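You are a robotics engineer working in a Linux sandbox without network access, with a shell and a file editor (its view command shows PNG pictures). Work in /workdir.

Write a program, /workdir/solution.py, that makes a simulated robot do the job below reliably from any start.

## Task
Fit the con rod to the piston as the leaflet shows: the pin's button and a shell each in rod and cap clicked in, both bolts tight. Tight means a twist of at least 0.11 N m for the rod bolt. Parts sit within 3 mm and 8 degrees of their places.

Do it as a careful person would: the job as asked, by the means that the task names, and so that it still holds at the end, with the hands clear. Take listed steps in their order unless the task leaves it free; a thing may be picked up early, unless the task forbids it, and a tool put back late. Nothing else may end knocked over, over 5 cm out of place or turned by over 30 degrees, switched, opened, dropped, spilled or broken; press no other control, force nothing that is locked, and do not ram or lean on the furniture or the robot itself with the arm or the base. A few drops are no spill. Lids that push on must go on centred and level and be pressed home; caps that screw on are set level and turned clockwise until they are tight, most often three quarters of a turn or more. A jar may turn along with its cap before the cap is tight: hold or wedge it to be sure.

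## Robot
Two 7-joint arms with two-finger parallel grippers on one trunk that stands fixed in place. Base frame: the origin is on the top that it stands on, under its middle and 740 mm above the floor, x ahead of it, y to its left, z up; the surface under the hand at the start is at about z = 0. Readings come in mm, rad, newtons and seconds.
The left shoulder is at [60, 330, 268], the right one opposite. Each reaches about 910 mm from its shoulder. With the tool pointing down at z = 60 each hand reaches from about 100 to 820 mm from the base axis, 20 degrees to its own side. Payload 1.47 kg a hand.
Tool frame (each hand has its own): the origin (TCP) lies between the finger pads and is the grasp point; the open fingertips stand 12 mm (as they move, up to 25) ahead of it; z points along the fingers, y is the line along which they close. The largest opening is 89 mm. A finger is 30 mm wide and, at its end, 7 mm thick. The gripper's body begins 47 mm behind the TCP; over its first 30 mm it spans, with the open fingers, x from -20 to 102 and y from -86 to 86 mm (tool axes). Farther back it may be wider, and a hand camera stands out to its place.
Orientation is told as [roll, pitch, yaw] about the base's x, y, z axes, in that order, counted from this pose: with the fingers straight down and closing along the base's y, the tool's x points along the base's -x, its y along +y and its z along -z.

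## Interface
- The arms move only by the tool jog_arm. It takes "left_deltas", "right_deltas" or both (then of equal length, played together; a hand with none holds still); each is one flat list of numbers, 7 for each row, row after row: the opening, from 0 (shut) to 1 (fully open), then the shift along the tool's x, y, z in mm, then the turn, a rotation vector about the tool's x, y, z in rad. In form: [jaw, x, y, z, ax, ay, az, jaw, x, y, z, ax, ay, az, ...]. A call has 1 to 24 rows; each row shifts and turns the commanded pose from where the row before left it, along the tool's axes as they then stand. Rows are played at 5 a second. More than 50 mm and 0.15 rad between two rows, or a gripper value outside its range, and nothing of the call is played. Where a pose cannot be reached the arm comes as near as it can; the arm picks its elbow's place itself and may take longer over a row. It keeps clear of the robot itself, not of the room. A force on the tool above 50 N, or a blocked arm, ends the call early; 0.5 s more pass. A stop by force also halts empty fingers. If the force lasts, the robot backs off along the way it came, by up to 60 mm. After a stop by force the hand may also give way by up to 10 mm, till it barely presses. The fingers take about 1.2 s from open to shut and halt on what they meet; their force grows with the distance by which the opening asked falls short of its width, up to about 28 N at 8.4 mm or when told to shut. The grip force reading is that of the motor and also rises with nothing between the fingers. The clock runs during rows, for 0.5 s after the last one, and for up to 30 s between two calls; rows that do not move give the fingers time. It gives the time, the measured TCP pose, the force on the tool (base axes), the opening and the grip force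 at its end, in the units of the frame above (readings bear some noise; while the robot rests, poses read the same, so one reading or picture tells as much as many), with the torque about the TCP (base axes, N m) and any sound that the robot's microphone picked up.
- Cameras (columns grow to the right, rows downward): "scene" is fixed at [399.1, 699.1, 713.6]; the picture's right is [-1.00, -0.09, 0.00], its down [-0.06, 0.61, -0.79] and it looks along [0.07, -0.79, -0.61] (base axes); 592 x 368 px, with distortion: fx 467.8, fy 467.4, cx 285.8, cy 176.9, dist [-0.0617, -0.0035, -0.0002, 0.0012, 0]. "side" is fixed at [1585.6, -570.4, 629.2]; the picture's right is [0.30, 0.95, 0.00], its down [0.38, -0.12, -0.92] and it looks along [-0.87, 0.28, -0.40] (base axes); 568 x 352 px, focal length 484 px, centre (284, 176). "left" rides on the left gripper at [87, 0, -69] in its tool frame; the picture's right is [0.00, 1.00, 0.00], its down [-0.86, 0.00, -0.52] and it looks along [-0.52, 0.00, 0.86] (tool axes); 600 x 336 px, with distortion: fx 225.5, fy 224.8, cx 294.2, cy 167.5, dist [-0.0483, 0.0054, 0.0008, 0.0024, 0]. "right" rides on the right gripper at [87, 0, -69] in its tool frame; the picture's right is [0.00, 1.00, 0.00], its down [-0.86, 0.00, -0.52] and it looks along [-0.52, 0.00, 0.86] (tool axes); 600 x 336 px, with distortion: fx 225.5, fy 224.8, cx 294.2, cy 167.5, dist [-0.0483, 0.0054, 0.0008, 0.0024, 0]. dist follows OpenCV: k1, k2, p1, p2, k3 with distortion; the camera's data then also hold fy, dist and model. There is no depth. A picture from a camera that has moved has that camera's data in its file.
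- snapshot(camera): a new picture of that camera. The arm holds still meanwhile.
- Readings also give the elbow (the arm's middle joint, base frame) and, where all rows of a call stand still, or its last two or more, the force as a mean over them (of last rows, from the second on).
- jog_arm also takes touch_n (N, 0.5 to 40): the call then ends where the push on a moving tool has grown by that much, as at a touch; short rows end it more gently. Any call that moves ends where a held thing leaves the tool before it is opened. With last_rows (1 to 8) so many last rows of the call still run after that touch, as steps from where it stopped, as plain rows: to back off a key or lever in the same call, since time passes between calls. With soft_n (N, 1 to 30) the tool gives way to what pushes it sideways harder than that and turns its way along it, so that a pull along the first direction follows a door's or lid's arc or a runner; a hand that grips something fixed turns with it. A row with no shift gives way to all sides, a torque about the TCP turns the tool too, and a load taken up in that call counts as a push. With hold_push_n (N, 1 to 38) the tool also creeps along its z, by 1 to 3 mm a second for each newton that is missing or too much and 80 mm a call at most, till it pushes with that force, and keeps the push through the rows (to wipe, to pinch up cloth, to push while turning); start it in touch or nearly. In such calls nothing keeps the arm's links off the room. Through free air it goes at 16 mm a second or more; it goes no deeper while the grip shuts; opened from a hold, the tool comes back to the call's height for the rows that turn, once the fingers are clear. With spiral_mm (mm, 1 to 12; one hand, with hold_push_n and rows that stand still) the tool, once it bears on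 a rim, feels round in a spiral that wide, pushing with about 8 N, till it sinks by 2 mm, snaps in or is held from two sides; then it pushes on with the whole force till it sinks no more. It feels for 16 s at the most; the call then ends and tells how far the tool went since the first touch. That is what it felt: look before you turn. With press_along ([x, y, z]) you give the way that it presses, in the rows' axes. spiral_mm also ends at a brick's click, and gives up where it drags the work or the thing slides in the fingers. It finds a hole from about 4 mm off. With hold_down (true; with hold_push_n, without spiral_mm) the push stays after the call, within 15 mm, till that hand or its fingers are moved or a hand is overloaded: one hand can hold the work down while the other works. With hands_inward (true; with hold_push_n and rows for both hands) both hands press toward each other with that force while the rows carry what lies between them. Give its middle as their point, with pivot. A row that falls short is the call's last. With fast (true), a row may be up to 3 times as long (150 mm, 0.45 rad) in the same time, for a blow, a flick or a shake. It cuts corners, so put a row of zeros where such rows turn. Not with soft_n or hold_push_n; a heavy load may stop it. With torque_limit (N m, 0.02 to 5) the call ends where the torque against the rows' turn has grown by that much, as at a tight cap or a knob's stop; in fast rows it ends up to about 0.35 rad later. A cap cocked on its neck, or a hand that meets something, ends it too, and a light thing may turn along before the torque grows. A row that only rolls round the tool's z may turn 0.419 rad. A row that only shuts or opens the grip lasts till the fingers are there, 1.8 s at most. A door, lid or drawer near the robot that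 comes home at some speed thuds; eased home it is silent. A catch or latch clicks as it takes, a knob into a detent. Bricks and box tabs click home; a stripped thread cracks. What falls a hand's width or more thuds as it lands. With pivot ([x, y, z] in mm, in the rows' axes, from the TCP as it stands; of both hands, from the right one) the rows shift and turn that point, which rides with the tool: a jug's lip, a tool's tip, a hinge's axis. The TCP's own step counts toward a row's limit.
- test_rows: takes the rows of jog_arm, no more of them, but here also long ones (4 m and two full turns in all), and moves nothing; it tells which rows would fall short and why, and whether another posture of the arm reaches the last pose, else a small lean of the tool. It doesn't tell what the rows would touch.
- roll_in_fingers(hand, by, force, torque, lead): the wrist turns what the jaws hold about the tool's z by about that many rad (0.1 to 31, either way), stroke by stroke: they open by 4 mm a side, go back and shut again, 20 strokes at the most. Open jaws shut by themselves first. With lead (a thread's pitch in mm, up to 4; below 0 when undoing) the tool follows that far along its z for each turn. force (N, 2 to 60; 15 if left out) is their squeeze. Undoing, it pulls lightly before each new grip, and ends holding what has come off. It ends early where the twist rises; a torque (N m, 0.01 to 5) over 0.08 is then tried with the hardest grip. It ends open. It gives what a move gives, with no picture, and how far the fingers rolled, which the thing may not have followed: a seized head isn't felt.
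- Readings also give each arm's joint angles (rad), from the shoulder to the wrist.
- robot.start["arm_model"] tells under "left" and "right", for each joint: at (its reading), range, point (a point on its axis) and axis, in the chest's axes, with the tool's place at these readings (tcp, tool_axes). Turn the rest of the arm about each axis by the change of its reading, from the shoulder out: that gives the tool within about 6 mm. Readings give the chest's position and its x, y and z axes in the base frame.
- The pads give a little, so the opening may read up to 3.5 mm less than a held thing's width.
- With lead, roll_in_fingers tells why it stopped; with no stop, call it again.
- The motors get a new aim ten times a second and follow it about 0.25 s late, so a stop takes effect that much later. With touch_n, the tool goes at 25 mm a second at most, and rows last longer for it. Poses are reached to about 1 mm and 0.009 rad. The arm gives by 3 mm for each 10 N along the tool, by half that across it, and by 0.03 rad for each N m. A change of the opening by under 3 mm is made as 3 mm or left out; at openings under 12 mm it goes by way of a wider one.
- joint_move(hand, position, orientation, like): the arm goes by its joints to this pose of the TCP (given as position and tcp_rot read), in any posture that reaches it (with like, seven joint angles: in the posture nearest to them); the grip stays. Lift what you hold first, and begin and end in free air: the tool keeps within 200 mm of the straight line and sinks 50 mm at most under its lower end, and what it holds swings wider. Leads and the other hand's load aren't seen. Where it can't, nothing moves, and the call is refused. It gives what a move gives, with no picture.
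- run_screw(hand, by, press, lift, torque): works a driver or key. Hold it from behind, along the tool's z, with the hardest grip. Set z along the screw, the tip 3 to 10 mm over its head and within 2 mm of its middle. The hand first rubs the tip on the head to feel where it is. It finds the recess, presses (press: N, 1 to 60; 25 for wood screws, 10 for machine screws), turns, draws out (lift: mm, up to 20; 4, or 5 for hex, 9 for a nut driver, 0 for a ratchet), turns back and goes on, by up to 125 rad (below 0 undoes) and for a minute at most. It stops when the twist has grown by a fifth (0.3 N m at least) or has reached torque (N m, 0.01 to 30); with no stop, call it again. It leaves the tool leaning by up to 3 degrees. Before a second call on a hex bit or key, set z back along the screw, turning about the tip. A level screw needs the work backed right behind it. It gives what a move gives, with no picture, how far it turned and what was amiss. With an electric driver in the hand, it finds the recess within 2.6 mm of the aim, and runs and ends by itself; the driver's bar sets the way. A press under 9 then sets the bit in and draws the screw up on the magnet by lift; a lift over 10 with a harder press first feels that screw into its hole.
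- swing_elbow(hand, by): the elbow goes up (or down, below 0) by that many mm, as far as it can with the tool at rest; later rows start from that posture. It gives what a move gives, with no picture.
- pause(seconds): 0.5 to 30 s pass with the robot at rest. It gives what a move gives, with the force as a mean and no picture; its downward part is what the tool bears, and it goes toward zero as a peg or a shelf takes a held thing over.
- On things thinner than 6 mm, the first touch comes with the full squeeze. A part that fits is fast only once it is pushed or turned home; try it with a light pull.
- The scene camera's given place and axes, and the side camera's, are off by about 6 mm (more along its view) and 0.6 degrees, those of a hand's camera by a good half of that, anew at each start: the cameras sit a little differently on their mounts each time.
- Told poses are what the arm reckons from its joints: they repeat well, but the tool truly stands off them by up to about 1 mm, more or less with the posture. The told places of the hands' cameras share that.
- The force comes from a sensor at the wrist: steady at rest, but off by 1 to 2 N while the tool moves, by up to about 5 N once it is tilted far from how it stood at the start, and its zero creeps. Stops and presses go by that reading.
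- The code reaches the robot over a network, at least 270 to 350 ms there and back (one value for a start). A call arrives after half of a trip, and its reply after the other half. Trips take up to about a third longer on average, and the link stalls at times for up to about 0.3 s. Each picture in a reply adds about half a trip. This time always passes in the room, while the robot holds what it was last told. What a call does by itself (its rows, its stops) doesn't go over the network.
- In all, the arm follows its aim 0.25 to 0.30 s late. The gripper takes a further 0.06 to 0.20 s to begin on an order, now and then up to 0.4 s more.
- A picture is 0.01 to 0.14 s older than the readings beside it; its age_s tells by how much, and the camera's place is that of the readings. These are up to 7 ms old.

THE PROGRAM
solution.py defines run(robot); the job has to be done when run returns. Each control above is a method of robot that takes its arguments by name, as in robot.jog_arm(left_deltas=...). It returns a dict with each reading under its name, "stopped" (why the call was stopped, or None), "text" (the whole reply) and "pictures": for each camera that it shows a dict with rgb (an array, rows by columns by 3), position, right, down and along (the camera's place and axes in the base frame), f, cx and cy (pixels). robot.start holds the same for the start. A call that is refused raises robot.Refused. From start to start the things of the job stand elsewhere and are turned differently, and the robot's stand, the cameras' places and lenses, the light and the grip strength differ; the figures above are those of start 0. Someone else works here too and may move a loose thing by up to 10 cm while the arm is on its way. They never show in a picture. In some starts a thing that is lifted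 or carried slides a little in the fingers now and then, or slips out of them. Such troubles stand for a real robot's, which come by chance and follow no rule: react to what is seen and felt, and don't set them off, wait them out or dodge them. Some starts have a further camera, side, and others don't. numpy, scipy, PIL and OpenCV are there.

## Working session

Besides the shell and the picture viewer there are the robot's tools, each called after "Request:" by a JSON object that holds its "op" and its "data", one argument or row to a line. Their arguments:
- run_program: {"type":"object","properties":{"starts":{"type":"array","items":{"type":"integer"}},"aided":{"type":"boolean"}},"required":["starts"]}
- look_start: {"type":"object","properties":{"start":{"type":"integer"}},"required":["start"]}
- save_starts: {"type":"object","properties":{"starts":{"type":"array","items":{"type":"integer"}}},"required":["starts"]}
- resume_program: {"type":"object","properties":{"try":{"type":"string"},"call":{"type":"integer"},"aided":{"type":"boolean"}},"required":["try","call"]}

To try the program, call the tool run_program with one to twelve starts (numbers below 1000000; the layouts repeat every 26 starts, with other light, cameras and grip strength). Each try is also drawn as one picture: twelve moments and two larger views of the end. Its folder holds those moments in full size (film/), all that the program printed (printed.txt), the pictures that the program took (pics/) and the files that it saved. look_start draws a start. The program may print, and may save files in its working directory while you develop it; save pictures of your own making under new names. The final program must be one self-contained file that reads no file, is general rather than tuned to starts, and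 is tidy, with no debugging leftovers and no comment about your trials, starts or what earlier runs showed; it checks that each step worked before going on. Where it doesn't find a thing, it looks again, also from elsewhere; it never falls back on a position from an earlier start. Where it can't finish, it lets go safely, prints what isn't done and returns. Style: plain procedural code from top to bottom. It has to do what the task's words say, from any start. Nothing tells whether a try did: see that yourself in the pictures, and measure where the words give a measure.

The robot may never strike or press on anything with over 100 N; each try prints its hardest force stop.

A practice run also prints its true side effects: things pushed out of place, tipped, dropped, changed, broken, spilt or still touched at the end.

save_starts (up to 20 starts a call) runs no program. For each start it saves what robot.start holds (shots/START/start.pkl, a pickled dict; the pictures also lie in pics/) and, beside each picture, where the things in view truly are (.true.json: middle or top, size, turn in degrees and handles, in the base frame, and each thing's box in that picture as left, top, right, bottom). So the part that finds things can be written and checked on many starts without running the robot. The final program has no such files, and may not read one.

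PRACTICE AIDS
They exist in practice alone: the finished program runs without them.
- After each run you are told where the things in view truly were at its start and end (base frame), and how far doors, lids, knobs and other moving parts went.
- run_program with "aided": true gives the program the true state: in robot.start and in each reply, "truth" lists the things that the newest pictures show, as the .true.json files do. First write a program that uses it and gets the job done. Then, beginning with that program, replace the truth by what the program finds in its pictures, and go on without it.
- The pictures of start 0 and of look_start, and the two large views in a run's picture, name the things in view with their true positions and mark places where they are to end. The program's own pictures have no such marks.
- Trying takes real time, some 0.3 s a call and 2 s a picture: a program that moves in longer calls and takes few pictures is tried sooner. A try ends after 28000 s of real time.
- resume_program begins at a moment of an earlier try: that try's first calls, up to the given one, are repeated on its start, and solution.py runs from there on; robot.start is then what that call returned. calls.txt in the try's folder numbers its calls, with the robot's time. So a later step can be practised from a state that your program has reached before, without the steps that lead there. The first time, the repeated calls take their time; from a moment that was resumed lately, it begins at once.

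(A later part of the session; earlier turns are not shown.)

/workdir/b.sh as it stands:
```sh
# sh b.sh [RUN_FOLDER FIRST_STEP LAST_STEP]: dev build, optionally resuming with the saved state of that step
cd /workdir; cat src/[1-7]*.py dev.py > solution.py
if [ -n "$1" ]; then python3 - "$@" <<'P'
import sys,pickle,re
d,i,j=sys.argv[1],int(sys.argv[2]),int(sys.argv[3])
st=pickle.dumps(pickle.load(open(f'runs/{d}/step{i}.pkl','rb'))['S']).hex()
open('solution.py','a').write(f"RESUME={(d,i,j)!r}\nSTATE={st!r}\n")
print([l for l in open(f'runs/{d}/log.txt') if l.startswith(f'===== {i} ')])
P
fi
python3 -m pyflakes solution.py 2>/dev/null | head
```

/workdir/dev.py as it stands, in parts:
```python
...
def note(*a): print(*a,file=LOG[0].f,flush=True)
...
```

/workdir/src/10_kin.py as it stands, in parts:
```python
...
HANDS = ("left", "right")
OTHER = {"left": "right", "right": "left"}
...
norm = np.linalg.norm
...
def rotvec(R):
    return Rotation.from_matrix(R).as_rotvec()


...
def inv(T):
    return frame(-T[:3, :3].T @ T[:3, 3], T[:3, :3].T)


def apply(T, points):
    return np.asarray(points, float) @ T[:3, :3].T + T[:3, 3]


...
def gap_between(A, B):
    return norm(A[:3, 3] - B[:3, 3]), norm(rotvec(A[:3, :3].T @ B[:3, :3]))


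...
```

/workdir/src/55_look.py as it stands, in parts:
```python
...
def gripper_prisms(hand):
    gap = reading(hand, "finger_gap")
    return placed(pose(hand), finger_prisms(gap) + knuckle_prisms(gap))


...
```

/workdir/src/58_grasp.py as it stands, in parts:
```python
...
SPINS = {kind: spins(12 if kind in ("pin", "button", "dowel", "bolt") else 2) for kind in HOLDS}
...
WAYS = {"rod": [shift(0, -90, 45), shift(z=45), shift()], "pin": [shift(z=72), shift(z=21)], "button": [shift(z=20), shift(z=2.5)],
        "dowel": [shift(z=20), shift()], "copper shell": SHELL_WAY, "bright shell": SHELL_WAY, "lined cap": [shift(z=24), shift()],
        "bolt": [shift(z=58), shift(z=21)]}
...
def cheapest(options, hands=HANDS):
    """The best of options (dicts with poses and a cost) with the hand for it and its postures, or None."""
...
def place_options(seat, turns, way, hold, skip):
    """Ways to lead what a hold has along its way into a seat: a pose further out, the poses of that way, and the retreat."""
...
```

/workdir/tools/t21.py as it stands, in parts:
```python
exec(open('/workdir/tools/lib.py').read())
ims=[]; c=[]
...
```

```bash
cd /workdir && cat src/58_grasp.py src/60_handle.py
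```

```text
# ----------------------------------------------------------------------------------------------
# Choosing a hand and a hold
# ----------------------------------------------------------------------------------------------
def holds(point, closing, lead, depth, width, tilts, fits=True, cost=0.0, margin=8.0):
    """Ways to hold a part: dicts with its pose in the tool frame, and whether it can be fitted from there.

    The fingers close along `closing` on `width`, and come at `point` along `lead`, tilted about the closing
    axis. Their foremost edge or corner ends `depth` beyond that point. All this is in the part's frame.
    The tilts come in the order of preference."""
    found = []
    for rank, tilt in enumerate(tilts):
        for side in SIDES:
            R = axes(rot(closing * rad(tilt)) @ lead, side * closing)
            way = lead @ R
            share = np.clip(way[0] / 0.35, -1, 1)
            corner = np.array([13 * share, 0, tip(width) - 2])
            ahead = 2 + 13 * abs(way[0]) * (1 - abs(share))
            tool = frame(np.asarray(point) + lead * (depth - ahead) - R @ corner, R)
            found.append({"part": inv(tool), "pad": corner - 5 * EZ, "width": width, "open": min(width + 2 * margin, FULL_GAP),
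                          "fits": fits, "cost": cost + 0.25 * rank})
    return found


def spins(count):
    return [turn(EZ, a) for a in np.arange(count) * 2 * np.pi / count]


def rolled(found, angles):
    """The same holds further round a ring."""
    return [{**hold, "part": hold["part"] @ turn(EY, rad(angle)), "cost": hold["cost"] + abs(angle) / 20} for angle in angles for hold in found]


SHELL_HOLDS = (rolled(holds((0, 0, -25.1), EY, -EZ, -2.5, 22, (0,)), (0, 18, -18))
               + holds((0, 0, 0), EX, -EZ, 12, 50, (0, 20, -20, 38, -38), False, 0.3) + holds((0, 0, 0), EX, EZ, -2, 50, (0,), False, 0.3)
               + holds((0, 0, -8), EX, EY, 8, 50, (0,), False, 0.3))
CAP_HOLDS = (rolled(holds((0, 0, 32.5), EY, -EZ, 12, 24, (0,)), (0, 15, -15)) + holds((32, 0, 0), EY, EZ, 16, 24, (0,), False)
             + holds((27, 0, 0), EY, EZ, 20, 24, (25, -25, 45, -45), False, 0.3) + holds((BOLT_SPAN + 2, 0, 17), EZ, EY, 9, 34, (0, 30, -30), False, 1))
HOLDS = {"rod": holds((0, 0, -78), EX, EY, 9.5, 26.5, (-30, -42, -18, -7), margin=5) + holds((0, 0, -55), EX, EY, 9.5, 29, (10, 28), False),
         "pin": holds((0, 4, 31.3), EX, -EZ, 15, 23.8, (65, 78, 50, 90)),
         "button": holds((0, 0, 20), EX, -EZ, 9.5, 23.8, (45, 58, 32, 75, 90)) + holds((0, 0, 0), EX, EZ, 8, 11, (0, 25), False)
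         + holds((0, 0, 20), EX, -EZ, 8, 23.8, (0,), False),
         "dowel": holds((0, 0, 8), EX, -EZ, 6.5, 12, (0, 25, 45)),
         "copper shell": SHELL_HOLDS, "bright shell": SHELL_HOLDS, "cap": CAP_HOLDS, "lined cap": CAP_HOLDS,
         "bolt": holds((0, 0, 7), EX, -EY, 6, 16, (35, 22, 48, 10)) + holds((0, 0, 0), EX, -EY, 6, 16, (-15, -35), False)}
SPINS = {kind: spins(12 if kind in ("pin", "button", "dowel", "bolt") else 2) for kind in HOLDS}
SAME = {kind: SPINS[kind] + [UPSIDE_DOWN @ G for G in SPINS[kind] if kind in ("pin", "dowel")] for kind in HOLDS}

# The way of each part into its seat, in the seat's frame: from where it is aimed to where it is let go.
SHELL_WAY = [shift(z=38), shift(z=2.7)]
WAYS = {"rod": [shift(0, -90, 45), shift(z=45), shift()], "pin": [shift(z=72), shift(z=21)], "button": [shift(z=20), shift(z=2.5)],
        "dowel": [shift(z=20), shift()], "copper shell": SHELL_WAY, "bright shell": SHELL_WAY, "lined cap": [shift(z=24), shift()],
        "bolt": [shift(z=58), shift(z=21)]}


def cover_balls(kind, X):
    """Balls that cover a part at the pose X."""
    cells, member = np.unique(np.round((POINTS[kind] - MIDDLE[kind]) / 18), axis=0, return_inverse=True)
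    groups = [apply(X, POINTS[kind][member.ravel() == i]) for i in range(len(cells))]
    return np.array([[*group.mean(axis=0), norm(group - group.mean(axis=0), axis=1).max()] for group in groups])


def passage(poses, gaps, skip):
    """A cost for leading the gripper through the poses with these openings; infinite if it does not fit.

    The fingers may touch the obstacles that are named in skip."""
    stations = np.array(dense(poses, 12, 0.1))
    balls = np.concatenate([gripper_balls(gap) for gap in gaps])
    fingers = balls[:, 3] < 5
    near, low = tool_room(stations, balls[fingers], skip)
    if near.min() < 0.5 or low.min() < 0.8:
        return np.inf
    own = distances(stations[:, None, :3, 3] + balls[:, :3] @ np.swapaxes(stations[:, :3, :3], 1, 2), sum(robot_obstacles().values(), []))
    wide = min(np.min(tool_room(stations, balls[~fingers])), np.min(own - balls[:, 3]) - 5)
    return 1.5 * max(1 - near.min() / 6, 0) ** 2 + 2.5 * max(1 - wide / 18, 0) ** 2 if wide > 1.5 else np.inf


def cheapest(options, hands=HANDS):
    """The best of options (dicts with poses and a cost) with the hand for it and its postures, or None."""
    best = None
    for option in sorted(options, key=lambda o: o["cost"]):
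        if option["cost"] + 0.3 >= (best["cost"] if best else np.inf):
            break
        for hand in hands:
            cost, q = course(hand, option["poses"])
            if len(q) and (not best or option["cost"] + cost[0] < best["cost"]):
                best = {**option, "cost": option["cost"] + cost[0], "postures": q, "hand": hand}
    return best


def pick_options(part, hold):
    """Ways to take a part from the bench with a hold: the poses for a first look, for a second one and for the grasp."""
    found = []
    for G in SAME[part["kind"]]:
        grasp = part["T"] @ G @ inv(hold["part"])
        if grasp[2, 2] > -0.45 or abs(grasp[2, 1]) > 0.55:
            continue
        grasp = moved(grasp, max(1.5 - tool_room([grasp], gripper_balls(hold["width"])[:20])[1][0], 0) * EZ * (abs(grasp[2, 1]) < 0.2))
        for back, opening, extra in ((EZ, hold["open"], 0), (-grasp[:3, 2], hold["open"], 0.3), (EZ, hold["width"] + 7, 1)):
            poses = [moved(grasp, 50 * back + 60 * EZ), moved(grasp, 50 * back), grasp]
            cost = passage(poses, (opening, hold["width"]), [part["name"]])
            if cost < np.inf:
                found.append({"poses": poses, "hold": hold, "open": opening, "T": part["T"] @ G, "cost": cost + extra + 3 * abs(grasp[2, 1])})
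            if cost < 0.5:
                break
    return found


def place_options(seat, turns, way, hold, skip):
    """Ways to lead what a hold has along its way into a seat: a pose further out, the poses of that way, and the retreat."""
    found = []
    for G in turns:
        poses = [seat @ G @ station @ inv(hold["part"]) for station in way]
        if poses[0][2, 2] > 0.1:
            continue
        leave = poses[-1] @ shift(z=-55)
        cost = passage([poses[-1], leave], [hold["open"]], skip)
        for first in (moved(poses[0], 55 * EZ), poses[0] @ shift(z=-55)) if cost < np.inf else ():
            more = passage([first, *poses], [hold["width"]], skip)
            if more < np.inf:
                found.append({"poses": [first, *poses, leave], "hold": hold, "turn": G, "cost": max(cost, more)})
            if more < 0.5:
                break
    return found


def swaps(kind, giving):
    """The holds that the other hand can take while one has a part: (cost, number of the hold, its pose in the first tool's frame)."""
    own = np.concatenate([gripper_balls(gap) for gap in (giving["width"], giving["width"] + 8)])
    found = []
    for number, hold in enumerate(HOLDS[kind] if kind in ("pin", "button", "lined cap") else []):
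        balls = np.concatenate([gripper_balls(gap) for gap in (hold["width"], hold["open"])])
        poses = np.array([giving["part"] @ G @ inv(hold["part"]) for G in SAME[kind]])
        poses = poses[poses[:, 2, 2] < 0.3]
        if len(poses):
            centres = poses[:, None, :3, 3] + balls[:, :3] @ np.swapaxes(poses[:, :3, :3], 1, 2)
            room = np.min([apart(centres - back * poses[:, None, :3, 2], balls[:, 3], own) for back in (0, 12)], axis=0)
            found += [(4 + 2 * max(1 - r / 8, 0) ** 2 + 0.5 * (1 + T[2, 2]), number, T) for r, T in zip(room, poses) if r > 1.0]
    return found


def prospects(kind, seat, skip):
    """For each hand and hold, what it would cost to get a part from there into its seat, with two handovers at most."""
    options = [place_options(seat, SPINS[kind], WAYS[kind], hold, skip) if hold["fits"] else [] for hold in HOLDS[kind]]
    costs = {hand: np.array([(cheapest(some, [hand]) or {"cost": np.inf})["cost"] + hold["cost"] for some, hold in zip(options, HOLDS[kind])])
             for hand in HANDS}
    offers = [swaps(kind, hold) for hold in HOLDS[kind]]
    for _ in range(2):
        costs = {hand: np.minimum(costs[hand], [min((hold["cost"] + c + costs[OTHER[hand]][n] for c, n, _ in offer), default=np.inf)
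                                                for hold, offer in zip(HOLDS[kind], offers)]) for hand in HANDS}
    return costs


def plan_pick(part, onward):
    """The best way to take a part, given what each hand and hold would cost from there on."""
    best, options = None, {}
    for later, hand, number in sorted((cost, hand, number) for hand in HANDS for number, cost in enumerate(onward[hand])):
        if later + 0.3 >= (best["cost"] if best else np.inf):
            break
        if number not in options:
            options[number] = pick_options(part, HOLDS[part["kind"]][number])
        option = cheapest(options[number], [hand])
        if option and (not best or option["cost"] + later < best["cost"]):
            best = {**option, "cost": option["cost"] + later, "later": later}
    return best


# ----------------------------------------------------------------------------------------------
# Taking, passing on and putting down
# ----------------------------------------------------------------------------------------------
def known(kind):
    """The loose part of this kind that was seen best, or None."""
    return max((part for part in S["loose"] if part["kind"] == kind), key=lambda part: part["score"], default=None)


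def find(kind):
    """A loose part of this kind; if none is known, it is looked for where it was last, and then all over the bench."""
    grid = [apply(S["F"], (u, v, 0)) for v in (-130, 40, 210) for u in (-110, 110, -330, 330, -520, 500)]
    last = S["last seen"].get(kind)
    if last is not None:
        grid = [last * [1, 1, 0] + 70 * heading(angle) for angle in (0, np.pi)] + sorted(grid, key=lambda spot: norm(spot - last))
    for spot in grid:
        if known(kind):
            break
        review(tour([spot], 300), spot, 260)
    if not known(kind):
        raise Hopeless(f"the {kind} is nowhere to be seen")
    S["last seen"][kind] = centre(known(kind))
    return known(kind)


def set_held(hand, kind, hold, X):
    S["held"][hand] = {**hold, "kind": kind, "meant": hold.get("meant", hold["part"]), "part": X, "balls": cover_balls(kind, X)}


def let_go(hand, opening):
    set_gap(hand, opening)
    S["held"].pop(hand, None)


def check_grip(hand):
    """Makes sure that a hand still has its part."""
    held = S["held"][hand]
    if reading(hand, "finger_gap") < held["width"] - 7:
        del S["held"][hand]
        S["dropped"].add(held["kind"])
        S["last seen"][held["kind"]] = pose(hand)[:3, 3]
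        raise Trouble(f"the {held['kind']} has left the fingers")


def examine(hand):
    """Takes a picture and finds in it how the part lies in the fingers; gives the view, with the part as part of the gripper."""
    check_grip(hand)
    view, held = look(hand), S["held"][hand]
    tool, model = view["tool"], SHAPES[held["kind"]]
    best = None
    for slide, swivel in ((1.0, 2.5), (3, 8), (5, 18), (5, 18)):
        T, quality = fit([view], model, tool @ held["part"], freedoms(apply(tool, held["pad"]), tool[:3, :3], (slide, 0.3, slide), (1, swivel, 1)))
        if not best or quality > best[1] + 0.04:
            best = T, quality
        if best[1] > 0.55:
            break
    if best[1] > 0.2:
        set_held(hand, held["kind"], held, inv(tool) @ best[0])
    view["gripper"] = view["gripper"] + placed(tool @ S["held"][hand]["part"], PRISMS[held["kind"]])
    return view


def nearest_pick(hand, part, option, stage):
    """The same pick for a part that was seen anew, from the pose at which the hand stands."""
    options = sorted(pick_options(part, option["hold"]), key=lambda o: norm(o["poses"][stage] - option["poses"][stage]) + 10 * o["cost"]
                     + 200 * gap_between(o["poses"][2], option["poses"][2])[1]) if part else []
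    if not options or np.any(np.greater(gap_between(options[0]["poses"][stage], pose(hand)), (25, 0.35))):
        raise Trouble("the part is not where it was")
    if not len(course(hand, [pose(hand)] + options[0]["poses"][1:], joints(hand))[0]):
        raise Trouble("the part is out of this posture's reach")
    return options[0]


def take(part, option):
    """Looks at a part twice on the way down, grips it and lifts it."""
    kind, hand, hold = part["kind"], take_up(option), option["hold"]
    set_gap(hand, option["open"])
    views = [look(hand)]
    review(views, centre(part), 130)
    part = min((p for p in S["loose"] if p["kind"] == kind), key=lambda p: norm(centre(p) - centre(part)), default=None)
    option = nearest_pick(hand, part, option, 0)
    glide(hand, option["poses"][1])
    views.append(read_bench(look(hand)))
    still = judge(views[1:], part)
    if still and (still["score"] < 0.12 or norm(centre(still) - centre(part)) > 5):
        review(views[1:], centre(part), 130)
        raise Trouble(f"the {kind} is not where it was")
    part = judge(views, part) or part
    option = nearest_pick(hand, part, option, 1)
    above, near, grasp = option["poses"]
    if abs(reading(hand, "finger_gap") - option["open"]) > 3:
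        set_gap(hand, option["open"])
    glide(hand, near)
    line(hand, blend(near, grasp, 0.7), grasp, step=4, touch_n=5)
    if gap_between(pose(hand), grasp)[0] > 3 or abs(set_gap(hand, 0) - hold["width"] + 1) > 5:
        set_gap(hand, option["open"])
        line(hand, near, above)
        raise Trouble(f"the fingers did not get hold of the {kind}")
    X = inv(pose(hand)) @ option["T"]
    set_held(hand, kind, hold, moved(X, (hold["part"][1, 3] - X[1, 3]) * EY))
    set_loose([p for p in S["loose"] if p["name"] != part["name"]])
    glide(hand, moved(grasp, 12 * EZ), near, above, step=12)
    examine(hand)


def put_down(hand, onward=None):
    """Lays what a hand holds on a free spot of the bench, from which it can be taken to its seat if that is asked."""
    held, kind = S["held"][hand], S["held"][hand]["kind"]
    spots = [apply(S["F"], (u, v, 0)) for u in np.arange(-420, 421, 70) for v in np.arange(-170, 250, 70)]
    spots = [spot for spot in spots if distances(np.array([spot + 10 * EZ, spot + 90 * EZ]), obstacles()).min() > SIZE[kind] + 55]
    spots.sort(key=lambda spot: norm(spot - (360, 0, 0)) + 0.5 * norm(spot - S["F"][:3, 3]))
    best = None
    for rest in sorted(range(len(RESTS[kind])), key=lambda rest: RESTS[kind][rest][2]):
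        for count, spot in enumerate(spots[:8]):
            for angle in rad(np.arange(0, 360, 60)):
                T = turn(EZ, angle) @ RESTS[kind][rest][0]
                part = {"kind": kind, "rest": rest, "name": "", "score": 0.3, "T": moved(T, (spot - apply(T, MIDDLE[kind])) * [1, 1, 0])}
                option = cheapest(pick_options(part, held), [hand])
                again = option and (plan_pick(part, onward) if onward else {"cost": 0.0})
                if again and (not best or option["cost"] + again["cost"] < best[0]):
                    best = option["cost"] + again["cost"], option, part
            if best and best[0] < 2 + 1.5 * count:
                break
        if best:
            break
    else:
        raise Hopeless(f"there is no way to put the {kind} down")
    _, option, part = best
    go(hand, option["postures"]) if OTHER[hand] in S["held"] else take_up(option)
    examine(hand)
    above, near, grasp = (T @ held["part"] @ inv(S["held"][hand]["part"]) for T in option["poses"])
    glide(hand, near)
    line(hand, moved(grasp, -1.0 * EZ), step=4, touch_n=4)
    let_go(hand, option["open"])
    glide(hand, near, above)
    set_loose(S["loose"] + [part])


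def hand_over(giver, hold, relative):
    """Passes a part in mid-air to the other hand, which takes it at this pose in the giver's tool frame."""
    taker, held = OTHER[giver], S["held"][giver]
    inward = {hand: unit((0.25, -np.sign(SHOULDER[hand][1]), -0.5)) for hand in HANDS}
    attitudes = Rotation.random(1500, RANDOM).as_matrix()
    attitudes = attitudes[np.argsort(-attitudes[:, :, 2] @ inward[giver] - attitudes @ relative[:3, 2] @ inward[taker])[:40]]
    spots = sorted(((x, y, z) for x in (350, 480) for y in (-130, 0, 130) for z in (260, 380)),
                   key=lambda spot: spot[2] + abs(spot[1]) + 3 * max(200 - norm(spot[:2] - S["F"][:2, 3]), 0))
    best = None
    for count, (R, spot) in enumerate((R, spot) for spot in spots for R in attitudes):
        if best and best[0] < 1 + count / 40:
            break
        giving, taking = [frame(spot, R), frame(spot, R) @ shift(z=-70)], [frame(spot, R) @ relative @ shift(z=z) for z in (-75, 0)]
        cost = passage(giving, [held["open"]], ()) + passage(taking, [hold["open"]], ())
        first, mine = course(giver, giving) if cost < np.inf else ([], [])
        second, theirs = course(taker, taking, other=arm_cover(giver, mine[0])[:len(ARM_BALLS)]) if len(mine) else ([], [])
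        if len(theirs) and (not best or cost + first[0] + second[0] < best[0]):
            best = cost + first[0] + second[0], mine, theirs
    if not best:
        raise Trouble("the hands found no place to meet")
    take_up({"hand": giver, "postures": best[1]})
    examine(giver)
    set_gap(taker, hold["open"])
    go(taker, best[2])
    kind, G = held["kind"], inv(held["part"]) @ relative @ hold["part"]
    T = pose(giver) @ S["held"][giver]["part"]
    for back in (75, 35):
        glide(taker, T @ G @ inv(hold["part"]) @ shift(z=-back))
        seen, quality = fit([look(taker)], SHAPES[kind], T, freedoms(apply(T, MIDDLE[kind]), np.eye(3), (1.2, 1.2, 1.2), (1, 1, 1)))
        T = seen if quality > 0.25 else T
    grasp = T @ G @ inv(hold["part"])
    glide(taker, grasp @ shift(z=-25))
    line(taker, grasp, step=4, touch_n=5)
    if gap_between(pose(taker), grasp)[0] > 3 or abs(set_gap(taker, 0) - hold["width"] + 1) > 5:
        set_gap(taker, hold["open"])
        line(taker, grasp @ shift(z=-90))
        raise Trouble(f"the {taker} hand did not get hold of the {kind}")
    set_held(taker, kind, hold, inv(pose(taker)) @ T @ G)
    let_go(giver, held["width"] + 8)
    glide(giver, commanded(giver) @ shift(z=-70), step=12)
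    park(giver)
    examine(taker)


def fetch(kind, seat, skip):
    """Gets a part into a hand that can lead it into its seat, and gives the way to do that."""
    onward = prospects(kind, seat, skip)
    for _ in range(6):
        hand = next(iter(S["held"]), None)
        if not hand:
            part = find(kind)
            option = plan_pick(part, onward)
            if not option or option["cost"] - option["later"] > 3.5:
                aside = plan_pick(part, {hand: [hold["cost"] for hold in HOLDS[kind]] for hand in HANDS})
                option = aside if aside and (not option or aside["cost"] + 3.5 < option["cost"] - option["later"]) else option
            if not option:
                raise Hopeless(f"the {kind} lies where no hand can take it")
            take(part, option)
            continue
        held = S["held"][hand]
        slid = norm(apply(held["part"] @ inv(held["meant"]), held["pad"]) - held["pad"]), gap_between(held["part"], held["meant"])[1]
        direct = cheapest(place_options(seat, SPINS[kind], WAYS[kind], held, skip), [hand]) if held["fits"] and slid < (6, 0.35) else None
        cost, number, relative = min(((c + onward[OTHER[hand]][n], n, T) for c, n, T in swaps(kind, held)), key=lambda o: o[0], default=(np.inf,) * 3)
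        if direct and direct["cost"] < cost + 1:
            return direct
        if cost < np.inf:
            hand_over(hand, HOLDS[kind][number], relative)
        else:
            put_down(hand, onward)
    raise Trouble(f"the {kind} did not come into a good hold")
```

```bash
cd /workdir && cat src/65_fit_in.py src/70_job.py dev.py
```

```text
# ----------------------------------------------------------------------------------------------
# Putting parts into their seats
# ----------------------------------------------------------------------------------------------
# How far each thing in the fixture may have shifted and turned since it was last seen, along and about its own axes.
PLAY = {"fixture": ((0, 0, 0), (0, 0, 0)), "piston": ((0.3, 0.3, 0), (0, 0, 1.0)), "rod": ((0.5, 0.7, 0.5), (0.4, 0.4, 1.0)),
        "pin": ((0.3, 0.3, 1.0), (0, 0, 0)), "lined cap": ((0.5, 0.5, 0.5), (0.5, 0.5, 1.0))}
# For each part: the push at which its way in ends (N), how far beyond that end it is told to go, and how far short it may stop (mm).
STROKES = {"rod": (6, 5, 3), "pin": (6, 0, 4), "button": (5, 3, 3.5), "dowel": (4, 3, 2.5), "copper shell": (4, 3, 2.5),
           "bright shell": (4, 3, 2.5), "lined cap": (7, 5, 1.8), "bolt": (5, 0, 8)}
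LEADING = {**{kind: (0, 0, 0) for kind in STROKES}, "pin": (0, 0, -31.3), "dowel": (0, 0, -8), "bolt": (0, 0, -47.7)}
ASSEMBLY = ("piston", "rod", "lined cap")


def fitted(name):
    return S["fitted"][name][1]


def set_fitted(name, kind, T):
    S["fitted"][name] = kind, T
    if kind in ("rod", "lined cap", "bolt"):
        S["obstacles"][name] = boxes(kind, T)


def fitted_prisms(but=None):
    return [p for name, (kind, T) in S["fitted"].items() if name not in ("leaflet", but) for p in placed(T, PRISMS[kind])]


def refresh(view):
    """Fits the things in the fixture to a view, and gives the shift by which this arm in this posture sees them all."""
    names = [name for name in PLAY if name in S["fitted"]]
    blocks = [freedoms(view["tool"][:3, 3], np.eye(3), (0.8, 0.8, 0.8), (0.15, 0.15, 0.15))]
    blocks += [freedoms(fitted(name)[:3, 3], fitted(name)[:3, :3], *PLAY[name]) for name in names]

    def only(*numbers):
        return np.concatenate([ways * (number in numbers) for number, ways in enumerate(blocks)])

    sights = [(view, SHAPES[name], fitted(name), only(0, number), view["gripper"] + fitted_prisms(name)) for number, name in enumerate(names, 1)]
    amount, quality = max((align(sights, search) for search in (False, True)), key=lambda found: found[1])
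    if quality < 0.15:
        return np.eye(4)
    for number, name in enumerate(names, 1):
        set_fitted(name, name, displaced(fitted(name), amount @ only(number)))
    return displaced(view["tool"], amount @ only(0)) @ inv(view["tool"])


def in_fixture(name, offset):
    """A seat on a thing in the fixture: a function that gives its pose, as a view shows it if one is passed."""
    return lambda view=None: (refresh(view) if view else np.eye(4)) @ fitted(name) @ offset


def in_cap(view=None):
    """The seat of the shell in the cap, which lies on the bench."""
    cap = find("cap")
    if view:
        seen = judge([read_bench(view)], cap)
        if seen and seen["score"] < 0.12:
            review([view], centre(cap), 130)
            raise Trouble("the cap is not where it was")
        set_loose([seen if seen and part is cap else part for part in S["loose"]])
    return known("cap")["T"] @ UPSIDE_DOWN


def near_things():
    """What the fingers may touch at a seat."""
    return [*ASSEMBLY, *(part["name"] for part in S["loose"] if part["kind"] == "cap")]


def feel(hand, way, push, radius):
    """Presses along a way and feels round in a spiral until what the hand holds sinks in."""
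    play(hand, [np.r_[S["jaw"][hand], np.zeros(6)]] * 2, hold_push_n=push, spiral_mm=radius, press_along=(way @ pose(hand)[:3, :3]).tolist())
    S["aim"][hand] = pose(hand)


def insert(kind, seat):
    """Fetches a part, leads it into its seat and lets go; gives the hand, drawn back, and the seat as that hand saw it."""
    option = fetch(kind, seat(), near_things())
    hand, way, (push, beyond, slack) = take_up(option), WAYS[kind], STROKES[kind]
    there = seat()

    def tool_at(station):
        return there @ option["turn"] @ station @ inv(S["held"][hand]["part"])

    def short():
        check_grip(hand)
        return (inv(there) @ pose(hand) @ S["held"][hand]["part"])[2, 3] - way[-1][2, 3]

    for attempt in range(3):
        for _ in range(3):
            glide(hand, tool_at(way[0]), step=12)
            there = seat(examine(hand))
            if np.all(np.less(gap_between(pose(hand), tool_at(way[0])), (3, 0.06))):
                break
        glide(hand, tool_at(way[0]))
        if len(way) == 2 or not line(hand, tool_at(way[1]), step=8, touch_n=6):
            settle(hand, tool_at(way[-2]), apply(S["held"][hand]["part"], LEADING[kind]))
            play(hand, rows_between(hand, tool_at(way[-2]), tool_at(shift(z=-beyond) @ way[-1]), 3), touch_n=push)
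            if short() > slack and kind != "rod":
                feel(hand, -there[:3, 2], push + 2, 2.5 + attempt)
            if short() <= slack:
                break
            glide(hand, moved(commanded(hand), (way[-2][2, 3] - way[-1][2, 3] - short()) * there[:3, 2]), step=6)
    else:
        glide(hand, tool_at(way[0]), option["poses"][0], step=12)
        raise Trouble(f"the {kind} did not go into its seat")
    left_at = pose(hand) @ S["held"][hand]["part"]
    let_go(hand, S["held"][hand]["open"])
    glide(hand, pose(hand) @ shift(z=-55), step=12)
    return hand, there @ option["turn"], left_at


def inspect(hand, kind, seat, T, spread):
    """Looks whether a part is in its seat, about at the pose T; gives its pose in the seat's frame."""
    view = look(hand)
    there = seat(view)
    seen, quality = fit([view], SHAPES[kind], T, freedoms(apply(T, MIDDLE[kind]), there[:3, :3], *spread), fitted_prisms())
    if quality < 0.2:
        S["dropped"].add(kind)
        S["last seen"][kind] = T[:3, 3]
        raise Trouble(f"the {kind} is not in its seat")
    return inv(there) @ seen


def press(seat, fingertips, turns, start, push):
    """Presses shut fingertips along a seat's axis; gives how far short of its place the part then is, and the hand."""
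    way = [shift(z=start), shift()]
    option = cheapest([{**o, "cost": o["cost"] + hold["cost"]} for hold in fingertips for o in place_options(seat(), turns, way, hold, near_things())])
    if not option:
        raise Hopeless("no hand gets there to press")
    set_gap(option["hand"], 0)
    hand, first = take_up(option), option["poses"][0]
    there = seat(look(hand))
    aim, end = (there @ option["turn"] @ station @ inv(option["hold"]["part"]) for station in way)
    glide(hand, aim, step=12)
    settle(hand, aim)
    rows = rows_between(hand, aim, moved(end, -(push / 1.0 + 3) * there[:3, 2]), 3)
    if not play(hand, rows[:int(start / 3) - 2], touch_n=push):
        play(hand, rows[int(start / 3) - 2:], touch_n=push)
    short = (pose(hand)[:3, 3] - end[:3, 3]) @ there[:3, 2]
    glide(hand, aim, first, step=10)
    return short, hand


def click_home(name, seat, fingertips, turns, push):
    """Presses a part until it is heard to snap in, or stands home under a push that is firmer each time."""
    for extra in (0, 3, 6):
        short, hand = press(seat, fingertips, turns, 14, push + extra)
        if any("snap" in sound or "click" in sound for sound in S["heard"]) and short < 2.5:
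            return hand
    if short > 1.2:
        raise Hopeless(f"the {name} did not click in")
    return hand


def tighten(name, seat):
    """Turns a bolt down by its head until the twist is reached."""
    hold = holds((0, 0, 13.8), EX, -EZ, 11, 15, (0,), margin=6)[0]
    option = cheapest(place_options(seat(), SPINS["bolt"], [shift(z=45), shift()], hold, [*ASSEMBLY, name]))
    if not option:
        raise Hopeless(f"no hand gets to the {name}")
    set_gap(option["hand"], hold["open"])
    hand = take_up(option)
    glide(hand, option["poses"][1])
    proud = (inv(seat()) @ S["fitted"].pop(name)[1])[2, 3]
    view = look(hand)
    there = seat(view)
    seen, quality = fit([view], SHAPES["bolt"], there @ shift(z=proud), freedoms(there[:3, 3], there[:3, :3], (0.4, 0.4, 2), (0.5, 0.5, 0)), fitted_prisms())
    proud = (inv(there) @ seen)[2, 3] if quality > 0.25 else proud
    set_fitted(name, "bolt", seat() @ shift(z=proud))
    grasp = there @ option["turn"] @ shift(z=proud) @ inv(hold["part"])
    glide(hand, moved(grasp, 22 * EZ))
    settle(hand, moved(grasp, 22 * EZ))
    line(hand, grasp, step=4, touch_n=5)
    for _ in range(5):
        stopped = call("roll_in_fingers", hand=hand, by=20, force=15, torque=0.16, lead=1.25)["stopped"] or ""
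        S["aim"][hand], S["jaw"][hand] = pose(hand), reading(hand, "finger_gap") / FULL_GAP
        proud = (inv(there) @ pose(hand) @ hold["part"])[2, 3]
        if "rose to the torque" in stopped or proud < -2:
            break
    set_gap(hand, hold["open"])
    glide(hand, moved(pose(hand), 50 * EZ), step=12)
    set_fitted(name, "bolt", seat() @ shift(z=max(proud, 0)))
    if "rose to the torque" not in stopped or proud > 2.5:
        raise Trouble(f"the {name} is not tight yet ({stopped})")


# ----------------------------------------------------------------------------------------------
# The job
# ----------------------------------------------------------------------------------------------
def begin(robot):
    """Takes in the start, sets each hand's camera right on its own fingers, and gives the views so far."""
    S.update({"robot": robot, "reply": robot.start, "obstacles": robot_obstacles(), "unknown height": 270.0, "fitted": {},
              "loose": [], "dropped": set(), "last seen": {}, "held": {}, "heard": [], "jaw": {hand: 1.0 for hand in HANDS},
              "to fit": ["rod", "pin", "button", "dowel", "dowel", "copper shell", "bright shell", "cap", "bolt", "bolt"]})
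    pictures = robot.start["pictures"]
    S["aim"] = {hand: pose(hand) for hand in HANDS}
    S["told mount"] = {hand: inv(pose(hand)) @ told_camera(pictures[hand]) for hand in HANDS}
    S["mount"] = dict(S["told mount"])
    views = [hand_view(name, picture) if name in HANDS else read_picture(picture, told_camera(picture)) for name, picture in pictures.items()]
    for hand in HANDS:
        own = [view for view in views if view.get("hand") == hand]
        glide(hand, moved(pose(hand), max(345 - pose(hand)[2, 3], 0) * EZ), step=40)
        for gap in (45, 14):
            set_gap(hand, gap)
            own.append(look(hand))
        calibrate_on_fingers(own)
        views += own[1:]
    return views


def survey(views):
    """Finds the fixture, the piston, the leaflet and the loose parts."""
    F = rough_fixture(views)[0]
    for height in (430, 480, 530):
        set_fixture(F)
        choose_parking()
        views = views + tour([apply(F, (u, v, 0)) for u in (-330, 0, 330) for v in (-100, 200)], height)
        hand_views = [view for view in views if "hand" in view]
        seen, quality = calibrate_on_fixture(hand_views, rough_fixture(views)[0])
        agrees, F = gap_between(seen, F)[0] < 60 and quality > 0.3, seen
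        if agrees:
            break
    else:
        raise Trouble("the fixture was not found")
    set_fixture(F)
    piston = fit(hand_views, SHAPES["piston"], F, freedoms(F[:3, 3], np.eye(3), (0.5, 0.5, 0), (0, 0, 2)), placed(F, PRISMS["fixture"]))[0]
    S["fitted"] = {"fixture": ("fixture", F), "piston": ("piston", piston)}
    hand_views = [view for view in hand_views if not 30 < view["gap"] < 60]
    leaflet, score = find_leaflet(hand_views)
    if score > 1:
        S["fitted"]["leaflet"] = ("leaflet", leaflet)
        S["obstacles"]["leaflet"] = [block(leaflet, (-215, -100 + 0.72 * z, z), (215, 100, z + 30)) for z in range(0, 270, 30)]
    S["unknown height"] = 0.0
    review(hand_views)
    return views


def used(kind):
    S["to fit"].remove(kind)


def fit_rod():
    seat = in_fixture("fixture", shift(z=SPLIT_HEIGHT))
    hand, _, left_at = insert("rod", seat)
    T = inspect(hand, "rod", seat, left_at, ((0.7, 1, 1), (0.7, 0.7, 1.5)))
    set_fitted("rod", "rod", seat() @ (T if T[0, 0] > 0 else T @ HALF_TURN))
    used("rod")
    if norm(T[:3, 3]) > 4:
        raise Hopeless("the rod does not hang in its pockets")


def fit_pin():
    seat = in_fixture("piston", shift(z=BORE_HEIGHT) @ ALONG_Y)
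    if "pin" in S["to fit"]:
        _, there, left_at = insert("pin", seat)
        S["proud"] = (inv(there) @ left_at)[2, 3]
        used("pin")
    for push in (8, 12, 16):
        S["proud"], _ = press(seat, holds((0, 7.5, 31.3), EX, -EZ, 0, 0, (45, 60, 32, 75, 88), margin=0), SPINS["pin"], S["proud"] + 8, push)
        if S["proud"] < 3:
            return set_fitted("pin", "pin", seat() @ shift(z=max(S["proud"], 0)))
    raise Hopeless("the pin does not go home")


def fit_button():
    seat = in_fixture("piston", shift(0, -21.3, BORE_HEIGHT) @ ALONG_Y)
    if "button" in S["to fit"]:
        S["heard"] = []
        insert("button", seat)
        used("button")
    click_home("button", seat, holds((0, 0, 20), EX, -EZ, 0, 0, (45, 60, 32, 75, 88), margin=0), SPINS["button"], 12)
    set_fitted("button", "button", seat())


def fit_dowel(side):
    seat = in_fixture("rod", shift(side * BOLT_SPAN, 0, 2))
    hand, there, _ = insert("dowel", seat)
    T = inspect(hand, "dowel", seat, there, ((0.5, 0.5, 1.5), (3, 3, 0)))
    used("dowel")
    set_fitted(f"dowel {side}", "dowel", seat())
    if T[2, 3] > 2.5 and press(seat, holds((0, 0, 8), EX, -EZ, 0, 0, (0,), margin=0), SPINS["dowel"], 14, 8)[0] > 2.5:
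        raise Hopeless("a dowel does not go down into its seat")


def fit_shell(kind, seat):
    if kind in S["to fit"]:
        S["heard"] = []
        insert(kind, seat)
        used(kind)
    return click_home(kind, seat, rolled(holds((0, 0, -16.6), EY, -EZ, 0, 0, (0,), margin=0), (0, 12, -12)), SPINS[kind], 30)


def fit_copper_shell():
    fit_shell("copper shell", in_fixture("rod", np.eye(4)))
    set_fitted("copper shell", "copper shell", fitted("rod"))


def fit_bright_shell():
    fit_shell("bright shell", in_cap)
    S["to fit"][S["to fit"].index("cap")] = "lined cap"
    set_loose([{**part, "kind": "lined cap"} if part["kind"] == "cap" else part for part in S["loose"]])


def fit_cap():
    seat = in_fixture("rod", np.eye(4))
    hand, _, left_at = insert("lined cap", seat)
    T = inspect(hand, "lined cap", seat, left_at, ((0.7, 0.7, 1), (1.5, 1.5, 1.5)))
    set_fitted("lined cap", "lined cap", seat() @ (T if T[0, 0] > 0 else T @ HALF_TURN))
    used("lined cap")


def bolt_seat(side):
    return in_fixture("lined cap", shift(side * BOLT_SPAN, 0, CAP_HEIGHT))


def set_bolt(side):
    hand, there, _ = insert("bolt", bolt_seat(side))
    T = inspect(hand, "bolt", bolt_seat(side), there @ shift(z=9), ((0.4, 0.4, 5), (0.5, 0.5, 0)))
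    set_fitted(f"bolt {side}", "bolt", bolt_seat(side)() @ shift(z=T[2, 3]))
    used("bolt")


def tighten_bolt(side):
    tighten(f"bolt {side}", bolt_seat(side))


STEPS = [("the rod in the piston", fit_rod), ("the pin", fit_pin), ("the pin's button", fit_button),
         ("the first dowel", fit_dowel, -1), ("the second dowel", fit_dowel, 1), ("the shell in the rod", fit_copper_shell),
         ("the shell in the cap", fit_bright_shell), ("the cap on the rod", fit_cap), ("the first bolt", set_bolt, -1),
         ("the second bolt", set_bolt, 1), ("tightening the first bolt", tighten_bolt, -1), ("tightening the second bolt", tighten_bolt, 1)]


def do_step(name, step, *given):
    for _ in range(7):
        try:
            return step(*given)
        except Trouble as trouble:
            print(f"{name}: {trouble}; trying again")
    raise Hopeless("it failed too often")


def run(robot):
    done = 0
    try:
        survey(begin(robot))
        for step in STEPS:
            do_step(*step)
            done += 1
    except (Trouble, Hopeless) as trouble:
        print(f"stopped: {trouble}. Not done:", ", ".join(step[0] for step in STEPS[done:]))
    for hand in HANDS:
        park(hand)

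# ---------------- development helpers (not part of the final program)
import time,pickle,os,traceback
np.set_printoptions(precision=2,suppress=True,linewidth=170)
def slim(v): return {**{k:x for k,x in v.items() if k not in ('light','slants','rgb','free','green','shade','foreign')},'rgb':v['rgb'].astype(np.uint8)}
def dump(tag,views=()):
    pickle.dump(dict(views=[slim(v) for v in views],S={k:x for k,x in S.items() if k not in ('robot','reply')},reply={k:x for k,x in S['reply'].items() if k!='pictures'}),open(tag+'.pkl','wb'))
def T2vec(T): return np.r_[T[:3,3],np.degrees(rotvec(T[:3,:3]))]
class Logged:
    def __init__(s,robot): s.r=robot; s.start=robot.start; s.Refused=robot.Refused; s.f=open('log.txt','w'); s.n=0; s.t=time.time()
    def __getattr__(s,name):
        def f(**k):
            short={a[:5]:(len(b)//7 if 'deltas' in a else np.round(b,2).tolist() if isinstance(b,list) else b) for a,b in k.items() if a not in('position','orientation','like','hand')}
            h=k.get('hand') or k.get('camera') or ('left' if 'left_deltas' in k else 'right'); s.n+=1
            try: r=getattr(s.r,name)(**k)
            except s.Refused as e: note(s.n,name,short,'REFUSED',str(e)[:300]); raise
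            if name=='snapshot': note(s.n,name,h); return r
            extra=[l for l in r['text'].split('\n') if not l.startswith(('clock','left_','right_','chest','left joints','right joints','stopped'))]
            note(s.n,name[:5],h[0],short or '',r[h+'_position'],'f',r[h+'_contact_force'],'g',r[h+'_finger_gap'],r['stopped'] or '',extra or '')
            return r
        return f
def note(*a): print(*a,file=LOG[0].f,flush=True)
LOG=[]; LAST={}
def logged(robot): LOG.append(Logged(robot)); return LOG[0]
_align=align
def align(sights,search):
    amount,q=_align(sights,search); LAST['all']=LAST.get('all',[])+[([(v,m,displaced(T,amount@w),c) for v,m,T,w,c in sights],q)]; return amount,q
def overlay(tag,sights):
    v=sights[-1][0]; px=[seen_edges(v,m,T,c)[1] for w,m,T,c in sights if w is v]
    a=np.concatenate(px) if len(sights)==1 or tag!='refresh' else px[-1]
    if not len(a): a=np.array([[200,100],[400,300]])
    lo,hi=np.maximum(a.min(0)-25,0).astype(int),(a.max(0)+25).astype(int); k=min(4,420/(hi-lo).max())
    im=cv2.resize((255*(v['rgb'][lo[1]:hi[1],lo[0]:hi[0],::-1]/255.)**.65).astype(np.uint8),None,fx=k,fy=k,interpolation=cv2.INTER_CUBIC)
    for i,p in enumerate(px):
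        for x,y in (p-lo+.5)*k: cv2.circle(im,(int(x),int(y)),0,[(0,0,255),(0,255,255),(255,0,255),(255,255,0)][i%4],-1)
    os.makedirs('dbg',exist_ok=True); cv2.imwrite('dbg/%03d_%s.png'%(LOG[0].n,tag),im)
def watch(name,show):
    f=globals()[name]
    def g(*a,**k):
        LAST['all']=[]; t=time.time(); before=dict(S.get('held',{})); r=f(*a,**k); qs=LAST['all']
        txt=show(r,before,*a)
        if txt is not None:
            note('   #',name,txt,np.array([q for _,q in qs[-4:]]) if name in DRAW else '','%.0fs'%(time.time()-t) if time.time()-t>3 else '')
            if name in DRAW and qs: overlay(name,max(qs[-4:] if name in('examine','refresh') else qs[-1:],key=lambda e:e[1])[0])
        return r
    globals()[name]=g
DRAW=('examine','refresh','inspect','judge')
def _n(o): return o and (o['hand'],[i for k in HOLDS for i,h in enumerate(HOLDS[k]) if h is o['hold']][:1],round(o['cost'],1))
watch('examine',lambda r,b,h:(S['held'][h]['kind'],T2vec(S['held'][h]['part']@inv(b[h]['part'])@frame(b[h]['pad']))-np.r_[b[h]['pad'],0,0,0]))
watch('refresh',lambda r,b,v:(apply(r,v['tool'][:3,3])-v['tool'][:3,3],{n[:3]:T2vec(inv(S['F'])@fitted(n)).round(1).tolist() for n in ('piston','rod','lined cap') if n in S['fitted']}))
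watch('inspect',lambda r,b,h,k,*a:(k,T2vec(r)))
watch('judge',lambda r,b,vs,p:None if 'name' not in p or not r or (p['kind']!='cap' and len(vs)!=2) or len(vs)>2 else (p['kind'],round(r['score'],2),centre(r),centre(r)-centre(p),np.degrees(np.arccos(min(1,abs(r['T'][2,2])))).round(1)))
watch('review',lambda r,b,*a:[(p['kind'][:3]+str(p['rest']),round(float(p['score']),2)) for p in S['loose']])
watch('fetch',lambda r,b,*a:(r['hand'],round(r['cost'],1),r['poses'][1][:3,2]))
watch('take',lambda r,b,p,o:(p['kind'],_n(o)))
watch('press',lambda r,b,*a:r)
watch('insert',lambda r,b,k,s:(k,T2vec(inv(r[1])@r[2])))
watch('put_down',lambda r,b,*a:'');watch('hand_over',lambda r,b,*a:'')
_do_step=do_step
def do_step(name,*a):
    i=[s[0] for s in STEPS].index(name); dump('step%d'%i); note('=====',i,name,'call',LOG[0].n,'%.0fs'%(time.time()-LOG[0].t)); _do_step(name,*a)
_print=print
def print(*a,**k):
    if not k and LOG: note('!!!',*a)
    _print(*a,**k)
_run=run
def run(robot):
    robot=logged(robot)
    try: (resume(robot) if RESUME else _run(robot))
    except Exception: note(traceback.format_exc()); raise
    finally: note('===== end %.0fs'%(time.time()-LOG[0].t)); dump('end')
RESUME=None
def resume(robot):
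    d,i,j=RESUME; S.update(pickle.loads(bytes.fromhex(STATE))); S.update(robot=robot,reply=robot.start)
    for step in STEPS[i:j]: do_step(*step)
```

```bash
cd /workdir && sh b.sh && python3 -c "import solution" && ls runs | tail -5
```

```text
019_start11
019_start15
019_start19
019_start21
019_start23
```

Request:
{"op": "run_program", "data": {
  "starts": [0]
}}

```text
start 0: the program crashed; ended at 0 s after 0 calls; force stops 0; side effects: none; picture: runs/020_start0/film.png
truly, at the start (base frame, mm): con rod middle [558.0, -296.0, 12.0], turned 38.0 degrees; gudgeon pin middle [312.0, 0.0, 26.0], turned 135.0 degrees; rod cap middle [756.0, -351.0, 17.0], turned 142.0 degrees; ring dowel middle [226.0, -247.0, 8.0], turned 140.0 degrees; ring dowel middle [98.0, 160.0, 8.0], turned 62.0 degrees; pin button middle [392.0, -16.0, 10.0], turned -61.0 degrees; copper bearing shell middle [462.0, -362.0, 13.0], turned 91.0 degrees; bright bearing shell middle [493.0, -473.0, 13.0], turned 122.0 degrees; rod bolt middle [286.0, -64.0, 6.0], turned -26.0 degrees; rod bolt middle [485.0, -121.0, 6.0], turned 53.0 degrees; leaflet middle [357.0, -551.0, 133.0], turned 137.0 degrees; slipper piston middle [382.0, -184.0, 45.0], turned 135.0 degrees
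truly, at the end (base frame, mm): con rod middle [558.0, -296.0, 12.0], turned 38.0 degrees; gudgeon pin middle [312.0, 0.0, 26.0], turned 135.0 degrees; rod cap middle [756.0, -351.0, 17.0], turned 142.0 degrees; ring dowel middle [226.0, -247.0, 8.0], turned 140.0 degrees; ring dowel middle [98.0, 160.0, 8.0], turned 62.0 degrees; pin button middle [392.0, -16.0, 10.0], turned -61.0 degrees; copper bearing shell middle [462.0, -362.0, 13.0], turned 91.0 degrees; bright bearing shell middle [493.0, -473.0, 13.0], turned 122.0 degrees; rod bolt middle [286.0, -64.0, 6.0], turned -26.0 degrees; rod bolt middle [485.0, -121.0, 6.0], turned 53.0 degrees; leaflet middle [357.0, -551.0, 133.0], turned 137.0 degrees; slipper piston middle [382.0, -184.0, 45.0], turned 135.0 degrees
Traceback (most recent call last):
  File "solution.py", line 2049, in run
    try: (resume(robot) if RESUME else _run(robot))
                                       ~~~~^^^^^^^
  File "solution.py", line 1973, in run
    survey(begin(robot))
           ~~~~~^^^^^^^
  File "solution.py", line 1827, in begin
    views = [hand_view(name, picture) if name in HANDS else read_picture(picture, told_camera(picture)) for name, picture in pictures.items()]
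             ~~~~~~~~~^^^^^^^^^^^^^^^
  File "solution.py", line 928, in hand_view
    gripper = gripper_prisms(hand) + gripper_prisms(OTHER[hand]) * (gap_between(*map(pose, HANDS))[0] < 200)
                                     ~~~~~~~~~~~~~~~~~~~~~~~~~~~~^~~~~~~~~~~~~~~~~~~~~~~~~~~~~~~~~~~~~~~~~~~
TypeError: can't multiply sequence by non-int of type 'numpy.bool'
```

```bash
cd /workdir && python3 - <<'E'
import re
def sub(f,a,b):
    s=open(f).read(); assert s.count(a)==1,(f,a,s.count(a)); open(f,'w').write(s.replace(a,b))
sub('src/55_look.py','gripper_prisms(OTHER[hand]) * (gap_between(*map(pose, HANDS))[0] < 200)','(gripper_prisms(OTHER[hand]) if gap_between(*map(pose, HANDS))[0] < 200 else [])')
sub('src/60_handle.py','''        slid = norm(apply(held["part"] @ inv(held["meant"]), held["pad"]) - held["pad"]), gap_between(held["part"], held["meant"])[1]
        direct = cheapest(place_options(seat, SPINS[kind], WAYS[kind], held, skip), [hand]) if held["fits"] and slid < (6, 0.35) else None
''','''        slide = held["part"] @ inv(held["meant"])
        good = held["fits"] and norm(apply(slide, held["pad"]) - held["pad"]) < 6 and norm(rotvec(slide[:3, :3])) < 0.35
        direct = cheapest(place_options(seat, SPINS[kind], WAYS[kind], held, skip), [hand]) if good else None
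''')
sub('dev.py',"if name=='snapshot': note(s.n,name,h); return r","if name=='snapshot': note(s.n,name,h); LAST['truth']=r.get('truth'); return r")
E
cat > tools/sub.py <<'E'
def sub(f,a,b,n=1):
    f='/workdir/'+(f if '/' in f or f=='dev.py' else 'src/'+f); s=open(f).read(); assert s.count(a)==n,(f,a[:80],s.count(a)); open(f,'w').write(s.replace(a,b))
E
sh b.sh && python3 -c "import solution"
```

```text
(no output)
```

Request:
{"op": "run_program", "data": {
  "starts": [0],
  "aided": true
}}

```text
start 0: the program crashed; ended at 571 s after 291 calls; force stops 0; side effects: pr button on the floor; pr dowel0 is still touched; picture: runs/021_start0/film.png
truly, at the start (base frame, mm): con rod middle [558.0, -296.0, 12.0], turned 38.0 degrees; gudgeon pin middle [312.0, 0.0, 26.0], turned 135.0 degrees; rod cap middle [756.0, -351.0, 17.0], turned 142.0 degrees; ring dowel middle [226.0, -247.0, 8.0], turned 140.0 degrees; ring dowel middle [98.0, 160.0, 8.0], turned 62.0 degrees; pin button middle [392.0, -16.0, 10.0], turned -61.0 degrees; copper bearing shell middle [462.0, -362.0, 13.0], turned 91.0 degrees; bright bearing shell middle [493.0, -473.0, 13.0], turned 122.0 degrees; rod bolt middle [286.0, -64.0, 6.0], turned -26.0 degrees; rod bolt middle [485.0, -121.0, 6.0], turned 53.0 degrees; leaflet middle [357.0, -551.0, 133.0], turned 137.0 degrees; slipper piston middle [382.0, -184.0, 45.0], turned 135.0 degrees
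truly, at the end (base frame, mm): con rod middle [342.0, -169.0, 100.0], turned -27.0 degrees; gudgeon pin middle [381.0, -184.0, 55.0], turned 151.0 degrees; rod cap middle [756.0, -351.0, 17.0], turned 142.0 degrees; ring dowel middle [625.0, -137.0, 276.0], turned 65.0 degrees; ring dowel middle [98.0, 160.0, 8.0], turned 62.0 degrees; pin button middle [788.0, 64.0, -731.0], turned -50.0 degrees; copper bearing shell middle [462.0, -362.0, 13.0], turned 91.0 degrees; bright bearing shell middle [493.0, -473.0, 13.0], turned 122.0 degrees; rod bolt middle [286.0, -64.0, 6.0], turned -26.0 degrees; rod bolt middle [503.0, -88.0, 7.0], turned -117.0 degrees; slipper piston middle [381.0, -184.0, 47.0], turned 154.0 degrees
a view is left out: the right arm found no way
the pin's button: the button did not go into its seat; trying again
the pin's button: the button did not go into its seat; trying again
the pin's button: the right hand did not arrive (None); trying again
the first dowel: the right arm found no way; trying again
the first dowel: the right arm found no way; trying again
the first dowel: the right arm found no way; trying again
the first dowel: the right arm found no way; trying again
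the first dowel: the right arm found no way; trying again
the first dowel: the right arm found no way; trying again
the first dowel: the right arm found no way; trying again
stopped: it failed too often. Not done: the first dowel, the second dowel, the shell in the rod, the shell in the cap, the cap on the rod, the first bolt, the second bolt, tightening the first bolt, tightening the second bolt
Traceback (most recent call last):
  File "solution.py", line 2050, in run
    try: (resume(robot) if RESUME else _run(robot))
                                       ~~~~^^^^^^^
  File "solution.py", line 1981, in run
    park(hand)
    ~~~~^^^^^^
  File "solution.py", line 551, in park
    go(hand, S["parking"][hand])
    ~~^^^^^^^^^^^^^^^^^^^^^^^^^^
  File "solution.py", line 523, in go
    raise Trouble(f"the {hand} arm found no way")
<run_path>.Trouble: the right arm found no way
```

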